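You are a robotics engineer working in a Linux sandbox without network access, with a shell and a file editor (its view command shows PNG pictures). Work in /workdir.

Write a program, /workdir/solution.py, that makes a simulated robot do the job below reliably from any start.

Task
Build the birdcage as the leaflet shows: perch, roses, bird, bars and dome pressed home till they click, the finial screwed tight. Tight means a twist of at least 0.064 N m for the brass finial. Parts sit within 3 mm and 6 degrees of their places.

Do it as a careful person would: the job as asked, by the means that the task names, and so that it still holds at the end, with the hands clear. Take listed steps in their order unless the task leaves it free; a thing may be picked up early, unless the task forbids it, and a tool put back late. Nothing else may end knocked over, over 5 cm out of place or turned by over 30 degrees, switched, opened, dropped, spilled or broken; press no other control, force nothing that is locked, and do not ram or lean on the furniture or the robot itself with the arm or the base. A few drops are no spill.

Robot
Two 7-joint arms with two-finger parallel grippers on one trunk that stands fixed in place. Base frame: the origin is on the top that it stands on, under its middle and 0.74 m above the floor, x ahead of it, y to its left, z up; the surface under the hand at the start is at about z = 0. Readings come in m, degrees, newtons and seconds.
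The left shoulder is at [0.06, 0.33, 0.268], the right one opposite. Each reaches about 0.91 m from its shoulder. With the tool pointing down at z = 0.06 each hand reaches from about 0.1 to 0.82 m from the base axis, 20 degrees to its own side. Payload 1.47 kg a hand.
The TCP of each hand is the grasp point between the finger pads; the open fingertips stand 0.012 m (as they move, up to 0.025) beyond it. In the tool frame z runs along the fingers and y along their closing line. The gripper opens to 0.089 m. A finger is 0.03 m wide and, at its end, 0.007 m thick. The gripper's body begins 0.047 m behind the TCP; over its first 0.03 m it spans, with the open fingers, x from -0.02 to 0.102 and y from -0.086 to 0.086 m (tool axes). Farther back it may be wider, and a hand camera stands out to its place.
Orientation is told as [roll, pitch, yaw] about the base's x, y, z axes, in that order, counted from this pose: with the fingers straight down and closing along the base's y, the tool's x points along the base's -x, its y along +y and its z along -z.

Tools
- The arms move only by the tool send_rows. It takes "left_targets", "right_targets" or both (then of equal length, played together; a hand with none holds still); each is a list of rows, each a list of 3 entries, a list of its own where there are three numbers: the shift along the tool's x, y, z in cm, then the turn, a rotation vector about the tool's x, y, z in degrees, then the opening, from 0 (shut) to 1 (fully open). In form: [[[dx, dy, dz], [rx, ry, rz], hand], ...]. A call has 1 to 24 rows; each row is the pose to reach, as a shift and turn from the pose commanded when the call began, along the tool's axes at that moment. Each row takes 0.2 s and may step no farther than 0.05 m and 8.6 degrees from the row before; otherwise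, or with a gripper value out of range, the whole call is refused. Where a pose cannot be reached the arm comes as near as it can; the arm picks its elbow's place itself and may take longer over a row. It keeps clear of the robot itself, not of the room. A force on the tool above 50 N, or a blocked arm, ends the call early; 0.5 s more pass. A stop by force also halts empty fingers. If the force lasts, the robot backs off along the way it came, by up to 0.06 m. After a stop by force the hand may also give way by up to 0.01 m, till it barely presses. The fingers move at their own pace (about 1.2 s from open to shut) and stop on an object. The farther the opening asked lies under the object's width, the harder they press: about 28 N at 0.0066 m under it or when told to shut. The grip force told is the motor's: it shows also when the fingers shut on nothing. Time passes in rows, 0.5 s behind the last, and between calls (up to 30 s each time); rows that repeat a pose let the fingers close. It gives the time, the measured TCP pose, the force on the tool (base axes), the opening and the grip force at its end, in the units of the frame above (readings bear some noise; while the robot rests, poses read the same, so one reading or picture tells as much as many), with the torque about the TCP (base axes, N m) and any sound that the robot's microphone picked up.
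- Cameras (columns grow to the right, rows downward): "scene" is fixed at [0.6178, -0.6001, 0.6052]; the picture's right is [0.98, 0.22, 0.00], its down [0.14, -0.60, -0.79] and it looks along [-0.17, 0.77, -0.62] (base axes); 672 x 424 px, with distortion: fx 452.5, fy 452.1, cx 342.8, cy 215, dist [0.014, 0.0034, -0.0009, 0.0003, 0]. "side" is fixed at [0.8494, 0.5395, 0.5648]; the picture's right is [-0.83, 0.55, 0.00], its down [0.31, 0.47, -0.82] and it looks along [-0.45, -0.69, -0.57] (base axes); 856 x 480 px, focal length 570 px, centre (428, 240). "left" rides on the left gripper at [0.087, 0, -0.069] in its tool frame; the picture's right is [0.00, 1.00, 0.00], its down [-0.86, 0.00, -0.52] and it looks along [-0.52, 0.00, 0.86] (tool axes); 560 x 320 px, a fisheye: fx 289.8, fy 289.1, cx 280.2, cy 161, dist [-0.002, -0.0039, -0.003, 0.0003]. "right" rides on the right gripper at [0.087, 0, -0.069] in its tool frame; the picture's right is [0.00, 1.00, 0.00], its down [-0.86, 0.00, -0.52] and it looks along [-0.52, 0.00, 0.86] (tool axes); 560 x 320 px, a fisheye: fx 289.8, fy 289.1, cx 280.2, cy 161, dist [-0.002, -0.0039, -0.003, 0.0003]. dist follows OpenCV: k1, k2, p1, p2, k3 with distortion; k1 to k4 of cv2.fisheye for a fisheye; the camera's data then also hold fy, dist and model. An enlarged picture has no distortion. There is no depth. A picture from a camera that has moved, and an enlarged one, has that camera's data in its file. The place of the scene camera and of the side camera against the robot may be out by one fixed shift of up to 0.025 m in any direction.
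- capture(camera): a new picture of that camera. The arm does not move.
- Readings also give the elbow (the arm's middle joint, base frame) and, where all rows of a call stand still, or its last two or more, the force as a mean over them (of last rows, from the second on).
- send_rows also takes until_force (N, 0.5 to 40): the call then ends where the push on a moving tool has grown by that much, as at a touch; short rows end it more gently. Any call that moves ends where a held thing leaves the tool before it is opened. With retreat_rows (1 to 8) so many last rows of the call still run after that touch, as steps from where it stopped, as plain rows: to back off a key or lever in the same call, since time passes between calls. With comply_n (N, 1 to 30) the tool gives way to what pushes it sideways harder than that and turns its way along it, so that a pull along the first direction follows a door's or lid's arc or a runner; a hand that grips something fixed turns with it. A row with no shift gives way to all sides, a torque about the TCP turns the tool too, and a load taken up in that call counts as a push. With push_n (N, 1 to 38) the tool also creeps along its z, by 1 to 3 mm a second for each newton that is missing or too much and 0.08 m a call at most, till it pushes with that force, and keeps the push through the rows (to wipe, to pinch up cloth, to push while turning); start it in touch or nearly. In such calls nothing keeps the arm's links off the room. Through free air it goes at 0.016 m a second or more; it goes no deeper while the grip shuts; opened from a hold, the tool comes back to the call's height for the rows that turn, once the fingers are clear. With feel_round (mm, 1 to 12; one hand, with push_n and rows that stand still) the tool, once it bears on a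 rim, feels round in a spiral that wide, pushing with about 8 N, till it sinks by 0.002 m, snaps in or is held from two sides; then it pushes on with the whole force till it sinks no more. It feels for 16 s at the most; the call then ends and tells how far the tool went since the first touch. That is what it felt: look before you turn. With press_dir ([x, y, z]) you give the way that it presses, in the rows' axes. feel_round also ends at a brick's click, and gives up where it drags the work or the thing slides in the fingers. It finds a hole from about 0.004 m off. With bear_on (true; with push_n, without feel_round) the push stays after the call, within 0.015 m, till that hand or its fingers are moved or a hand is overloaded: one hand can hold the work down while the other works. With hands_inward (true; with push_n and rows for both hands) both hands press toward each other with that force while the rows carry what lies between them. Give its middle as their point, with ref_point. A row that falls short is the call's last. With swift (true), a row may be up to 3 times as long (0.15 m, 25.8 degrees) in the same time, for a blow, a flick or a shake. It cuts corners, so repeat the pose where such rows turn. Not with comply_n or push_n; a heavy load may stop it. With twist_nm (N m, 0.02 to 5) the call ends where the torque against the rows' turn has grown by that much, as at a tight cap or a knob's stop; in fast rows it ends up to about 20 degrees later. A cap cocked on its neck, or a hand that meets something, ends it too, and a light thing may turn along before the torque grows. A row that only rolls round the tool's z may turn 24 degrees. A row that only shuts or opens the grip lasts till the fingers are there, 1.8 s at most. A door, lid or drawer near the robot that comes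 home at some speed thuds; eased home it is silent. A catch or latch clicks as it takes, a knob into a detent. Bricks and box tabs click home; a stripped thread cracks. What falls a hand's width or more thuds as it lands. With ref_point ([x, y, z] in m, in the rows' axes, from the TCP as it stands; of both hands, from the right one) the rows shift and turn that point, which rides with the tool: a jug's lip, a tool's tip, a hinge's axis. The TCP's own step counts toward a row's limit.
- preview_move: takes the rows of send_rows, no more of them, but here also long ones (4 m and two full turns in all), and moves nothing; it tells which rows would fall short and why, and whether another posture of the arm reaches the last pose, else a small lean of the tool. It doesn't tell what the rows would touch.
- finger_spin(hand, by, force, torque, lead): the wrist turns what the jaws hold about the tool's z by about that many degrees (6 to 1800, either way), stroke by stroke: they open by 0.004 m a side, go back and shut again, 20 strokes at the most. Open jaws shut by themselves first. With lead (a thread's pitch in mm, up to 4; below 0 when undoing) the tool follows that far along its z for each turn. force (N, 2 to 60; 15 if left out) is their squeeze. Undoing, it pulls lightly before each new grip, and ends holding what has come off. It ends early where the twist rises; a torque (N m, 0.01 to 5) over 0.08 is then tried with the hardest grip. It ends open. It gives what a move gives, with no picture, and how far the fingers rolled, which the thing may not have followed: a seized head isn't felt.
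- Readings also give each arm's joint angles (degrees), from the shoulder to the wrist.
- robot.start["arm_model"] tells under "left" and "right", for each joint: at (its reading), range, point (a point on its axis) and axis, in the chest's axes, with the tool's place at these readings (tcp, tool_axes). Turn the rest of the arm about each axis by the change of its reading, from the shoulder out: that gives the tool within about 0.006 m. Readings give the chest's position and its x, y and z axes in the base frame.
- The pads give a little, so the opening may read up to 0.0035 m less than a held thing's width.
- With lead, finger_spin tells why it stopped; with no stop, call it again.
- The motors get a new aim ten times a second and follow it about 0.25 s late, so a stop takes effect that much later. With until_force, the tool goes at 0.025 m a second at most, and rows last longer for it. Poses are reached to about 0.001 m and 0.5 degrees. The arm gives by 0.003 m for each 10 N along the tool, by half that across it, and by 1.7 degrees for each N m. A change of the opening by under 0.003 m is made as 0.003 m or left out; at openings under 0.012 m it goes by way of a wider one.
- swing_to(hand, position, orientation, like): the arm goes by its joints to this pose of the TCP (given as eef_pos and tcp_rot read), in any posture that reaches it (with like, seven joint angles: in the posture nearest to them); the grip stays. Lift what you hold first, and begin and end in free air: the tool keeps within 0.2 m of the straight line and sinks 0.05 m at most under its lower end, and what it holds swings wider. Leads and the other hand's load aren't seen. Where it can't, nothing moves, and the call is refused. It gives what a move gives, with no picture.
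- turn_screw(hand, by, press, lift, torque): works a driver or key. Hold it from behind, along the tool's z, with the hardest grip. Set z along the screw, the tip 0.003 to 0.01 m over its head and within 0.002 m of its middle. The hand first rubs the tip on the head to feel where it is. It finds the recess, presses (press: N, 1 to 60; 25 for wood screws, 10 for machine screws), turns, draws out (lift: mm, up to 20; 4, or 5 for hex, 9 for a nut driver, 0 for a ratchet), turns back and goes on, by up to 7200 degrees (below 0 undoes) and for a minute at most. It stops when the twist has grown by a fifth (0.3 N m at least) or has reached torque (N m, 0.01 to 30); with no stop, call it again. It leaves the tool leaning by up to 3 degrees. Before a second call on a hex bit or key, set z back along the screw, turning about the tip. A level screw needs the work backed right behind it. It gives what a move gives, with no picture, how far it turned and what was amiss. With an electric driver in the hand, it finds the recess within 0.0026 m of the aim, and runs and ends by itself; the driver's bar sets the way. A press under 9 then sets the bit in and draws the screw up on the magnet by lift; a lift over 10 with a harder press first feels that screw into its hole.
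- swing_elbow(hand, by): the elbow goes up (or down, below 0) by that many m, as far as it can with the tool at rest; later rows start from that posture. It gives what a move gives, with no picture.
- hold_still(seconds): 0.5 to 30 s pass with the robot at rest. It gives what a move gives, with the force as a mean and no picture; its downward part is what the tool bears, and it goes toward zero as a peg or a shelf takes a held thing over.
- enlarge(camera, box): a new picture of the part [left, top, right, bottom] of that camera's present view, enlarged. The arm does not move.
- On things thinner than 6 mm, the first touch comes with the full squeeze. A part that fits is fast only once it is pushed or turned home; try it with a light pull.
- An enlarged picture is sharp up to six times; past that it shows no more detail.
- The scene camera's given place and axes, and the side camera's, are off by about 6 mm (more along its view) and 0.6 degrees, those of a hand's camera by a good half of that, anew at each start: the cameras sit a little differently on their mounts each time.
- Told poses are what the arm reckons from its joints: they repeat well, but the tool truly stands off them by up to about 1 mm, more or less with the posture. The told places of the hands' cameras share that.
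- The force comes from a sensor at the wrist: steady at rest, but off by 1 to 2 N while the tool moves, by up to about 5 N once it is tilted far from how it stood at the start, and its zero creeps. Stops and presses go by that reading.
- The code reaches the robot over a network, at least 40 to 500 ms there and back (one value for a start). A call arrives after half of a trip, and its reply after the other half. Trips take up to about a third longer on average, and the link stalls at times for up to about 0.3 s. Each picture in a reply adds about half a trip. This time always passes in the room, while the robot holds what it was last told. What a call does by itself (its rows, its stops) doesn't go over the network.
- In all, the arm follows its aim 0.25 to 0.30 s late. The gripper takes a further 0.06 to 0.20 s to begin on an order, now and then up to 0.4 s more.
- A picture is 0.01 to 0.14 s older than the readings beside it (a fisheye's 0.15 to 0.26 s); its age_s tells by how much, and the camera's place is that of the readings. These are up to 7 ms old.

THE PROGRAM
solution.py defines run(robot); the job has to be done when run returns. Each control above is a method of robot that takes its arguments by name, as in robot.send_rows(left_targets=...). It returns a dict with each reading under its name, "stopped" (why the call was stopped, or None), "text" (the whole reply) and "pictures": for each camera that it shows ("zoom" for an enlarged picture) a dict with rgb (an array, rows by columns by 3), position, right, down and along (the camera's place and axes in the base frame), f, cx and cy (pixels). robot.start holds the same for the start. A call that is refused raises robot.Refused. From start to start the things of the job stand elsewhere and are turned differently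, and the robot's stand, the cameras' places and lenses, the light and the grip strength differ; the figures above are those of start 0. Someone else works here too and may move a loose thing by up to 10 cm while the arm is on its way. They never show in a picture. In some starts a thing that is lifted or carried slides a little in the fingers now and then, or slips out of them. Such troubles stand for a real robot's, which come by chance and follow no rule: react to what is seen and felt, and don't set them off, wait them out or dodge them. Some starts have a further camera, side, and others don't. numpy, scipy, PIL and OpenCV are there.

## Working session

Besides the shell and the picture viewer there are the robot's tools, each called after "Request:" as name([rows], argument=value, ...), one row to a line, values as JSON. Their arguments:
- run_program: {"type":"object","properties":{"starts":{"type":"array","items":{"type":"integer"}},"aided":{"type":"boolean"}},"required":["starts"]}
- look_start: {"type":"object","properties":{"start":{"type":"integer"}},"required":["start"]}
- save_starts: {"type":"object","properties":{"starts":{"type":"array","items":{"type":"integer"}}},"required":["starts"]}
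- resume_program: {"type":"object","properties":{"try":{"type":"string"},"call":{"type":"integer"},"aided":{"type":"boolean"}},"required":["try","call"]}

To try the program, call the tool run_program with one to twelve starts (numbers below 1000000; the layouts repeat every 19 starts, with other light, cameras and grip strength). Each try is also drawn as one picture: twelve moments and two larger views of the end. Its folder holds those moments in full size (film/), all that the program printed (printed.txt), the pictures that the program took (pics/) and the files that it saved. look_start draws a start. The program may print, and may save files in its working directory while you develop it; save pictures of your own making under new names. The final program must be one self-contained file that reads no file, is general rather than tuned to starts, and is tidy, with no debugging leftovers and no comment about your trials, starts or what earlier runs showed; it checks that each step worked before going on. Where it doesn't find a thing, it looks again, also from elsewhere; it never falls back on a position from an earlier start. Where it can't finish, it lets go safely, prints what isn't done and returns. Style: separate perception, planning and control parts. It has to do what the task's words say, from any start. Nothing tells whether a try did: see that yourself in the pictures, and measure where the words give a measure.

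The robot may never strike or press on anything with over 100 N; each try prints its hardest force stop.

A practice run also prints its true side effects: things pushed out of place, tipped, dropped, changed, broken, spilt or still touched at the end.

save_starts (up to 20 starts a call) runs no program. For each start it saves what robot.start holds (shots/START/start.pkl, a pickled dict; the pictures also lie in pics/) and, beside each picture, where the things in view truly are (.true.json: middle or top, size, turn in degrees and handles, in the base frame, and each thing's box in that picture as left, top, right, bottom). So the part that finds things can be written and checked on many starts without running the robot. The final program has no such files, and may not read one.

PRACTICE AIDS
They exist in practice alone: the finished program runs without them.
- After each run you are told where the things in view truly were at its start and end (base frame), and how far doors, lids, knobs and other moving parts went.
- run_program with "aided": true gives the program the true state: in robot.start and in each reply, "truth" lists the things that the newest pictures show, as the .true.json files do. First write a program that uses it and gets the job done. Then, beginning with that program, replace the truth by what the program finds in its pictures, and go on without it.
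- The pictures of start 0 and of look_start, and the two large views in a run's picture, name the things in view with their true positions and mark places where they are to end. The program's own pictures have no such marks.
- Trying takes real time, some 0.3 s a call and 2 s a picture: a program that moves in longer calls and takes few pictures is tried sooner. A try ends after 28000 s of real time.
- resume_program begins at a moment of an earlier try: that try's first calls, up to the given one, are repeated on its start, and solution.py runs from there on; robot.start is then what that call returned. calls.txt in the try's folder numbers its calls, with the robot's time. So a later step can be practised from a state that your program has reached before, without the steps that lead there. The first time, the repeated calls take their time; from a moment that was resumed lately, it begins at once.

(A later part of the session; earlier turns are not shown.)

View /workdir/v/a.png

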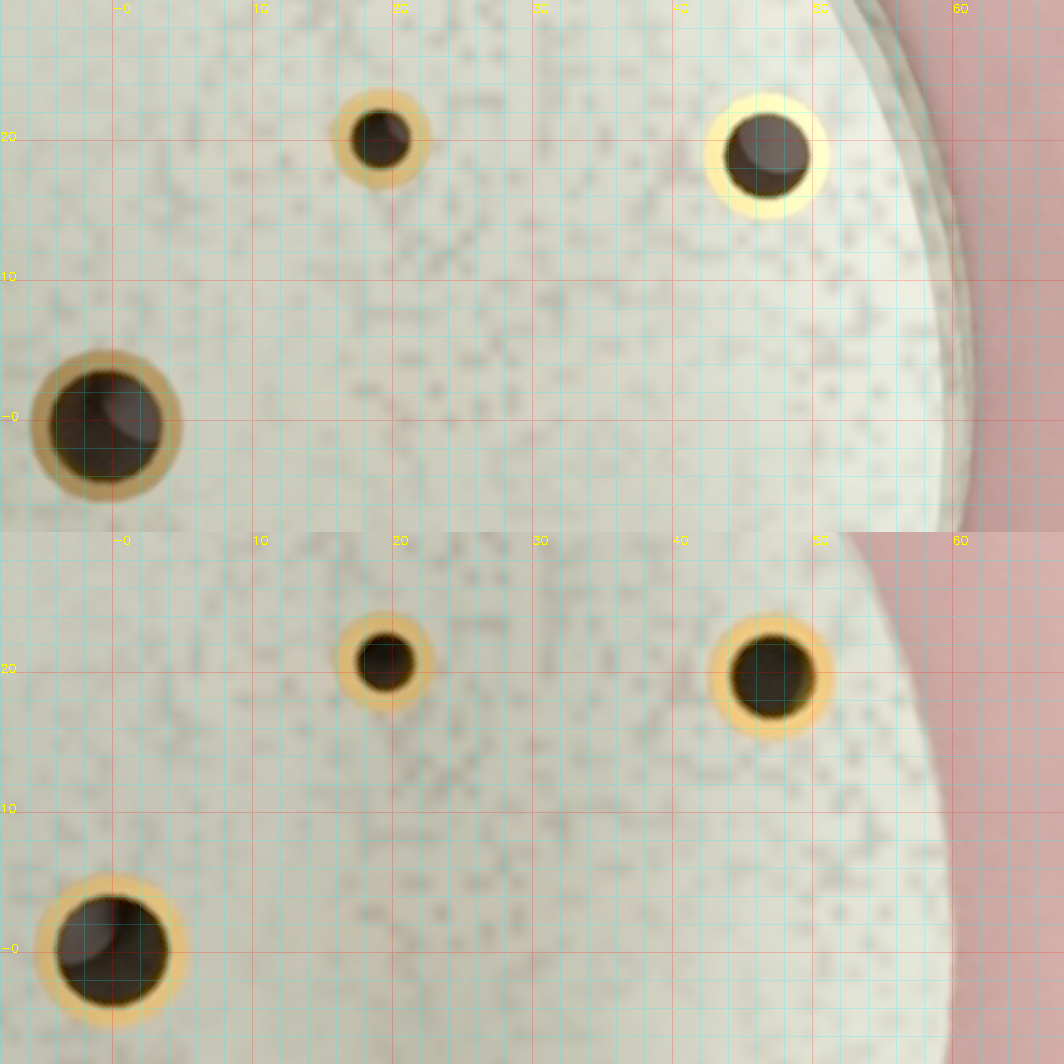

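```bash
cd /workdir; ls; ls src dev runs; wc -l src/* dev/*.py x/*.py; cat src/a_geometry.py
```

```text
dev
dump.py
grid.py
pics
runs
shots
solution.py
src
start0
v
x
dev:
collect.py
collect2.py
eyes.pkl
lib.py
t1.py
t2.py

runs:
002_start0
003_start4
004_start13
005_start13
006_start18
007_start12
007_start18
007_start7
008_start10
009_start18
010_start18
011_start1
011_start11
011_start13
011_start16
011_start25
011_start3
011_start5
011_start9
012_start0
012_start18
012_start4

src:
a_geometry.py
b_shapes.py
c_vision.py
   90 src/a_geometry.py
   80 src/b_shapes.py
  241 src/c_vision.py
   34 dev/collect.py
   60 dev/collect2.py
   51 dev/lib.py
    6 dev/t1.py
   43 dev/t2.py
   24 x/ana.py
  173 x/base.py
   39 x/e1.py
   26 x/e2.py
   39 x/e3.py
   28 x/e4.py
   25 x/e5.py
   28 x/e6.py
    6 x/t.py
  993 total
"""Builds the birdcage: perch, roses, bird, bars, ring, dome and finial, in the leaflet's order.

The file has six parts: geometry, the shapes of the parts, perception, planning, control and the job.
Lengths are in metres and angles in degrees, except in the shapes, which are given in millimetres.
"""
import itertools
from dataclasses import dataclass, field, replace

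import cv2
import numpy as np
from scipy.spatial import cKDTree
from scipy.spatial.transform import Rotation

# ======================================================================================================
# Geometry: a pose is a 4 x 4 matrix
# ======================================================================================================

MM = 0.001
X, Y, Z = np.eye(3)
ORIGIN = np.zeros(3)
FINGERS_DOWN = np.diag([-1.0, 1.0, -1.0])


def unit(vector):
    vector = np.asarray(vector, float)
    return vector / np.linalg.norm(vector)


def turn(axis, angle):
    return cv2.Rodrigues(unit(axis) * np.radians(angle))[0]


def turn_vector(rotation):
    return Rotation.from_matrix(rotation).as_rotvec()


def heading(angle):
    return turn(Z, angle)[:, 0]


def bearing(vector):
    return np.degrees(np.arctan2(vector[1], vector[0]))


def angle_between(a, b):
    return np.degrees(np.arccos(np.clip(unit(a) @ unit(b), -1, 1)))


def axes(z, x):
    """The rotation with this z axis whose x axis lies nearest to x."""
    z = unit(z)
    x = unit(x - z * (z @ x))
    return np.column_stack([x, np.cross(z, x), z])


def pose(rotation=np.eye(3), position=ORIGIN):
    result = np.eye(4)
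    result[:3, :3], result[:3, 3] = rotation, position
    return result


def inverse(frame):
    return pose(frame[:3, :3].T, -frame[:3, :3].T @ frame[:3, 3])


def carry(frame, points):
    return np.asarray(points) @ frame[:3, :3].T + frame[:3, 3]


def shifted(frame, shift):
    return pose(frame[:3, :3], frame[:3, 3] + shift)


def twisted(frame, twist, pivot):
    """The frame shifted by twist[:3] and turned about the pivot by the rotation vector twist[3:]."""
    rotation = cv2.Rodrigues(np.asarray(twist[3:], float))[0]
    return pose(rotation, pivot - rotation @ pivot + twist[:3]) @ frame


def twist_to(start, end):
    """The shift and the rotation vector, about the start's origin, that lead from one pose to another."""
    return np.r_[end[:3, 3] - start[:3, 3], turn_vector(end[:3, :3] @ start[:3, :3].T)]


def between(start, end, share):
    return twisted(start, twist_to(start, end) * share, start[:3, 3])


def fingers_down(position, yaw):
    return pose(turn(Z, yaw) @ FINGERS_DOWN, position)
```

```bash
cd /workdir; cat src/b_shapes.py; cat src/c_vision.py
```

```text
# ======================================================================================================
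# Shapes: unions of convex solids, each given by points on its surface. A part's origin is the middle of
# the face with which it bears on its seat, and its z axis points up when it is fitted.
# ======================================================================================================

class Shape:
    """solids make the outline; rings are (centre, radius) of the level circles that show on it."""

    def __init__(self, solids, rings=()):
        self.solids = [np.asarray(solid) * MM for solid in solids]
        self.rings = [(np.array(centre) * MM, radius * MM) for centre, radius in rings]
        points = np.vstack(self.solids)
        self.middle = (points.min(0) + points.max(0)) / 2
        self.radius = np.linalg.norm(points - self.middle, axis=1).max()
        self.cloud = thinned(points, 2 * MM)


def thinned(points, spacing):
    return points[np.unique(np.round(points / spacing), axis=0, return_index=True)[1]]


def circle(radius, height, count=48):
    angles = np.linspace(0, 2 * np.pi, count, endpoint=False)
    return np.column_stack([radius * np.cos(angles), radius * np.sin(angles), np.full(count, height)])


def lathe(*profile, count=48):
    """A convex solid of revolution through these (height, radius) pairs."""
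    heights, radii = np.array(profile, float).T
    levels = np.union1d(heights, np.arange(heights[0], heights[-1], 4))
    return np.vstack([circle(np.interp(z, heights, radii), z, count) for z in levels])


def ellipsoid(centre, radii, pitch=0, count=500):
    heights = np.linspace(-1, 1, count)
    angles = np.arange(count) * np.pi * (3 - np.sqrt(5))
    widths = np.sqrt(1 - heights ** 2)
    ball = np.column_stack([widths * np.cos(angles), widths * np.sin(angles), heights])
    return (ball * radii) @ turn(Y, pitch).T + centre


def rod(start, end, radius, end_radius=None):
    along = np.subtract(end, start)
    profile = (0, radius), (np.linalg.norm(along), radius if end_radius is None else end_radius)
    return carry(pose(axes(along, Y), start), lathe(*profile, count=16))


def block(low, high):
    return np.array(list(itertools.product(*zip(low, high))), float)


def annulus(inner, outer, bottom, top, pieces=24):
    edges = [circle(radius, z, 4 * pieces) for radius in (inner, outer) for z in (bottom, top)]
    return [np.vstack([np.roll(edge, -4 * piece, 0)[:5] for edge in edges]) for piece in range(pieces)]


def spun(points, angles):
    return [np.asarray(points) @ turn(Z, angle).T for angle in angles]


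# The plinth's x axis points to the side on which the roses stand.
BAR_ANGLES = 22.5 + 45 * np.arange(8)
BAR_HOLES = spun([51, 0, 0], BAR_ANGLES)
ROSE_HOLES = [np.array([19.5, side * 20.5, 0]) for side in (-1, 1)]

PLINTH = Shape([lathe((-17, 63), (-2, 63), (0, 61), count=128)],
               [(ORIGIN, 4)] + [(hole, 2) for hole in ROSE_HOLES] + [(hole, 3) for hole in BAR_HOLES])
PERCH = Shape([lathe((-10, 3), (-9, 4), (0, 4)), lathe((0, 9), (2.5, 9), (6.5, 5.25)),
               lathe((6.5, 5.25), (17.5, 6.7), (30, 5.25)), lathe((30, 5.25), (34, 7), (40, 7), (41, 6))])
ROSE = Shape([lathe((-8, 1.2), (-7.3, 1.8), (2, 1.8)), lathe((1, 8), (4, 16), (10, 14), (14, 7))])
BIRD = Shape([lathe((-8, 1.3), (-7.3, 2), (0, 2)), lathe((0, 5), (2.5, 5)), ellipsoid((0, 0, 13), (17.3, 10.5, 11)),
              ellipsoid((-12, 0, 24.5), (7.3, 7.3, 7.3)), rod((-18, 0, 24.5), (-24, 0, 24.5), 2, 0.2),
              ellipsoid((20.5, 0, 20.5), (11.5, 5.7, 2.2), -34)]
             + [ellipsoid((3, side * 9, 14.5), (11.5, 2, 5.5)) for side in (-1, 1)])
BAR = Shape([lathe((-10, 1.8), (-9.3, 2.5), (0, 2.5)), lathe((0, 4.5), (2.5, 4.5), (5, 3)), lathe((5, 2.8), (88, 2.8)),
             lathe((88, 2.8), (92, 6), (100, 6)), lathe((100, 2.5), (106, 2.5), (110, 1))])
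RING = Shape(annulus(44, 61, 0, 9), [(hole + (0, 0, 9), 3.4) for hole in BAR_HOLES])
FINIAL = Shape([lathe((0, 9), (3, 12), (13, 12), (22, 4)), lathe((22, 4), (27, 1))])


# ======================================================================================================
# Perception, part 1: pictures, and fitting the outline of a shape to the edges in them
# ======================================================================================================

DIRECTIONS = 12       # edge directions told apart when searching
CLEAR_EDGE = 2.0      # change of colour per pixel from which on an edge counts in full


class Picture:
    """The colours (CIE Lab) and the edges of one picture, and the lens that took it."""

    def __init__(self, data):
        self.lab = cv2.cvtColor(data['rgb'].astype(np.float32) / 255, cv2.COLOR_RGB2Lab)
        self.size = np.array(self.lab.shape[1::-1])
        self.focal = np.array([data['f'], data.get('fy', data['f'])])
        self.centre = np.array([data['cx'], data['cy']])
        self.fisheye = np.array(data['dist']) if data.get('model') == 'fisheye' else None
        self.smooth = cv2.GaussianBlur(self.lab * np.float32([1, 2, 2]), (0, 0), 0.9)
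        self._edges = {}

    def bent(self, angle):
        return angle * np.polyval(np.r_[self.fisheye[::-1], 1], angle ** 2)

    def project(self, points):
        if self.fisheye is None:
            flat = points[:, :2] / np.maximum(points[:, 2:], MM)
        else:
            across = np.maximum(np.hypot(points[:, 0], points[:, 1]), 1e-9)
            flat = points[:, :2] * (self.bent(np.minimum(np.arctan2(across, points[:, 2]), 1.4)) / across)[:, None]
        return flat * self.focal + self.centre

    def rays(self, pixels):
        flat = (pixels - self.centre) / self.focal
        if self.fisheye is not None:
            angle = seen = np.maximum(np.linalg.norm(flat, axis=1), 1e-9)
            for _ in range(4):
                angle = angle + seen - self.bent(angle)
            flat = flat * (np.tan(angle) / seen)[:, None]
        return np.column_stack([flat, np.ones(len(flat))])

    def contains(self, pixels, margin=2):
        return np.all((pixels >= margin) & (pixels < self.size - margin - 1), axis=-1)

    def edges(self, cell):
        """For each direction, how clear an edge across it lies in each cell of so many pixels."""
        if cell not in self._edges:
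            dx, dy = (cv2.Sobel(self.smooth, -1, *order, scale=1 / 8) for order in ((1, 0), (0, 1)))
            xx, xy, yy = (cv2.blur((a * b).sum(2), (3, 3)) for a, b in ((dx, dx), (dx, dy), (dy, dy)))
            strength = np.sqrt(xx + yy) + 1e-6
            cosine, sine = (xx - yy) / strength ** 2, 2 * xy / strength ** 2
            maps = []
            for angle in np.arange(DIRECTIONS) * 2 * np.pi / DIRECTIONS:
                agrees = np.clip(3 * (cosine * np.float32(np.cos(angle)) + sine * np.float32(np.sin(angle))) - 1.6, 0, 1)
                clear = agrees * strength ** 2 / (strength ** 2 + CLEAR_EDGE ** 2)
                maps.append(cv2.blur(clear, (cell | 1, cell | 1))[::cell, ::cell])
            self._edges[cell] = np.array(maps)
        return self._edges[cell]


@dataclass
class View:
    """A picture, the pose of its camera, and a mask of what stands in front of the things looked for."""
    picture: Picture
    camera: np.ndarray
    hidden: np.ndarray

    def project(self, points):
        return self.picture.project(carry(inverse(self.camera), np.atleast_2d(points)))

    def on_level(self, pixels, height):
        rays = self.picture.rays(np.atleast_2d(pixels)) @ self.camera[:3, :3].T
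        return self.camera[:3, 3] + rays * ((height - self.camera[2, 3]) / rays[:, 2])[:, None]

    def pixel_size(self, point):
        return np.linalg.norm(point - self.camera[:3, 3]) / self.picture.focal[0]

    def shows(self, pixels):
        return self.picture.contains(pixels) & (looked_up(self.hidden, pixels) == 0)

    def relative_to(self, frame):
        return replace(self, camera=inverse(frame) @ self.camera)

    def silhouette(self, solids, place):
        mask = np.zeros(self.hidden.shape, np.uint8)
        for solid in solids:
            local = carry(inverse(self.camera) @ place, solid)
            local = local[local[:, 2] > 5 * MM]
            if len(local) > 2:
                hull = cv2.convexHull(np.clip(self.picture.project(local), -9000, 9000).astype(np.float32))
                cv2.fillConvexPoly(mask, np.round(hull * 16).astype(np.int32), 1, shift=4)
        return mask

    def behind(self, solids, place, margin=1.5 * MM):
        """This view, with these solids added to what hides."""
        width = 2 * int(margin / self.pixel_size(place[:3, 3]) + 1.5) + 1
        return replace(self, hidden=self.hidden | cv2.dilate(self.silhouette(solids, place), np.ones((width, width))))


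def looked_up(image, pixels):
    columns, rows = np.moveaxis(np.clip(np.round(pixels).astype(int), 0, np.array(image.shape[1::-1]) - 1), -1, 0)
    return image[rows, columns]


def sampled(image, pixels):
    return cv2.remap(image, pixels.astype(np.float32), None, cv2.INTER_LINEAR, borderMode=cv2.BORDER_REPLICATE)


def along_polygon(points, pixels, spacing):
    """Evenly spaced places on a closed polygon: their points in space, their pixels and their normals."""
    sides = np.roll(pixels, -1, 0) - pixels
    lengths = np.linalg.norm(sides, axis=1) + 1e-9
    ends = np.cumsum(lengths)
    places = np.arange(spacing / 2, ends[-1], spacing)
    side = np.searchsorted(ends, places)
    share = (1 - (ends[side] - places) / lengths[side])[:, None]
    return (points[side] + share * (np.roll(points, -1, 0) - points)[side], pixels[side] + share * sides[side],
            sides[side, ::-1] * (1, -1) / lengths[side, None])


def outline(shape, place, view):
    """Places on the shape's visible outline and rings: points in its own frame, pixels and normals."""
    local = inverse(view.camera) @ place
    spacing = max(2.0, 0.5 * MM / view.pixel_size(carry(place, shape.middle)))
    covered, pieces = np.zeros(view.hidden.shape, np.uint8), []
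    for solid in shape.solids:
        pixels = np.clip(view.picture.project(carry(local, solid)), -2000, 2000)
        hull = cv2.convexHull(pixels.astype(np.float32), returnPoints=False)[:, 0]
        cv2.fillConvexPoly(covered, np.round(pixels[hull] * 16).astype(np.int32), 1, shift=4)
        pieces.append(along_polygon(solid[hull], pixels[hull], spacing))
    points, pixels, normals = map(np.vstack, zip(*pieces))
    outside = looked_up(covered, pixels + 2 * normals) == 0
    pieces = [(points[outside], pixels[outside], normals[outside])]
    for centre, radius in shape.rings:
        if inverse(local)[2, 3] > centre[2]:
            points = circle(radius, 0, 48 if radius < 20 * MM else 128) + centre
            pieces.append(along_polygon(points, view.picture.project(carry(local, points)), spacing))
    points, pixels, normals = map(np.vstack, zip(*pieces))
    shown = view.shows(pixels)
    return points[shown], pixels[shown], normals[shown]


def best_shift(view, pixels, normals, reach, pixel_size):
    """The shift in the picture, up to reach, that lays most of an outline on edges, and how much it lays."""
    cell = int(np.clip(0.6 * MM / pixel_size, 1, 4))
    maps = view.picture.edges(cell)
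    every = max(1, len(pixels) // 200)
    steps = np.arange(-int(reach / pixel_size / cell + 1), int(reach / pixel_size / cell + 1) + 1)
    direction = np.round(np.arctan2(normals[::every, 1], normals[::every, 0]) / np.pi * DIRECTIONS).astype(int)
    cells = np.round(pixels[::every] / cell).astype(int)
    columns = np.clip(cells[:, 0, None, None] + steps[None, None, :], 0, maps.shape[2] - 1)
    rows = np.clip(cells[:, 1, None, None] + steps[None, :, None], 0, maps.shape[1] - 1)
    scores = maps[direction[:, None, None] % DIRECTIONS, rows, columns].mean(0)
    row, column = np.unravel_index(np.argmax(scores), scores.shape)
    return steps[[column, row]] * cell, scores[row, column]


def nearest_edges(view, pixels, normals, reach):
    """How far along each normal the clearest near edge lies (pixels), and how clear it is (0 to 1)."""
    steps = np.arange(-int(2 * reach) - 3, int(2 * reach) + 4) / 2
    across = pixels[:, None] + steps[:, None] * normals[:, None]
    sideways = (normals[:, ::-1] * (1, -1))[:, None]
    left, middle, right = (sampled(view.picture.smooth, across + side * sideways) for side in (-1.5, 0, 1.5))
    profile = (left + middle + right) / 3
    change = np.linalg.norm(profile[:, 2:] - profile[:, :-2], axis=2)
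    askew = np.linalg.norm(left - right, axis=2)[:, 1:-1] / 3
    inner = change[:, 1:-1]
    peaks = (inner >= change[:, :-2]) & (inner > change[:, 2:])
    worth = np.maximum(inner - askew[:, 1:-1], 0) * peaks
    best = np.argmax(np.sqrt(worth) * np.exp(-0.5 * (steps[2:-2] / reach) ** 2), axis=1)
    index = np.arange(len(best))
    before, peak, after = (change[index, best + step] for step in range(3))
    offset = steps[2:-2][best] + np.clip(0.25 * (after - before) / np.maximum(2 * peak - before - after, 1e-6), -0.5, 0.5)
    worth = worth[index, best]
    return offset, worth ** 2 / (worth ** 2 + CLEAR_EDGE ** 2)


def spread(shift, tilt):
    """How far a pose may be off: shifts in mm and turns in degrees, each one number or one per axis."""
    return np.r_[np.broadcast_to(shift, 3) * MM, np.radians(np.broadcast_to(tilt, 3))]


FIXED = spread(1e-3, 1e-3)


@dataclass
class Fit:
    place: np.ndarray
    score: float                  # the share of the visible outline that lies on edges
    camera_error: np.ndarray      # a correction that all the cameras share, in their own axes


def fit(shape, guess, views, leeway, reach=4 * MM, pivot=None, camera_leeway=FIXED):
    """The pose near the guess at which the shape's outline lies best on the edges of all the views."""
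    pivot = carry(guess, shape.middle) if pivot is None else pivot
    scale = np.r_[leeway, camera_leeway]
    free = np.flatnonzero(scale > np.r_[FIXED, FIXED])
    state = np.zeros(12)

    def placed(state):
        values = state * scale
        return twisted(guess, values[:6], pivot), twisted(np.eye(4), values[6:], ORIGIN)

    def misses(state, matches):
        place, error = placed(state)
        return np.concatenate([
            ((view.picture.project(carry(inverse(view.camera @ error) @ place, points)) - pixels) * normals).sum(1) / noise
            for view, points, pixels, normals, _, noise in matches])

    def matched(band):
        place, error = placed(state)
        for view in views:
            seen = replace(view, camera=view.camera @ error)
            points, pixels, normals = outline(shape, place, seen)
            if len(points) < 10:
                continue
            size = view.pixel_size(pivot)
            if band is None:
                shift, _ = best_shift(seen, pixels, normals, reach, size)
                yield view, points, pixels + shift, normals, np.ones(len(points)), max(MM / size, 2)
            else:
                width = max(band / size, 1.5)
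                offsets, clear = nearest_edges(seen, pixels, normals, width)
                yield view, points, pixels + offsets[:, None] * normals, normals, clear, width / 2

    score = 0.0
    for band in (None, 1.5 * MM, MM, 0.7 * MM, 0.5 * MM, 0.35 * MM):
        matches = list(matched(band))
        if not matches:
            return Fit(guess, 0.0, np.eye(4))
        clear = np.concatenate([match[4] for match in matches])
        for _ in range(2):
            miss = misses(state, matches)
            slopes = np.column_stack([misses(state + 1e-3 * np.eye(12)[i], matches) - miss for i in free]) / 1e-3
            weights = 0.2 * clear / (1 if band is None else 1 + miss ** 2) ** 2
            state[free] -= np.linalg.solve(slopes.T @ (slopes * weights[:, None]) + np.eye(len(free)),
                                           slopes.T @ (weights * miss) + state[free])
        score = float(np.mean(clear * (np.abs(misses(state, matches)) < 2)))
    place, error = placed(state)
    return Fit(place, score, error)
```

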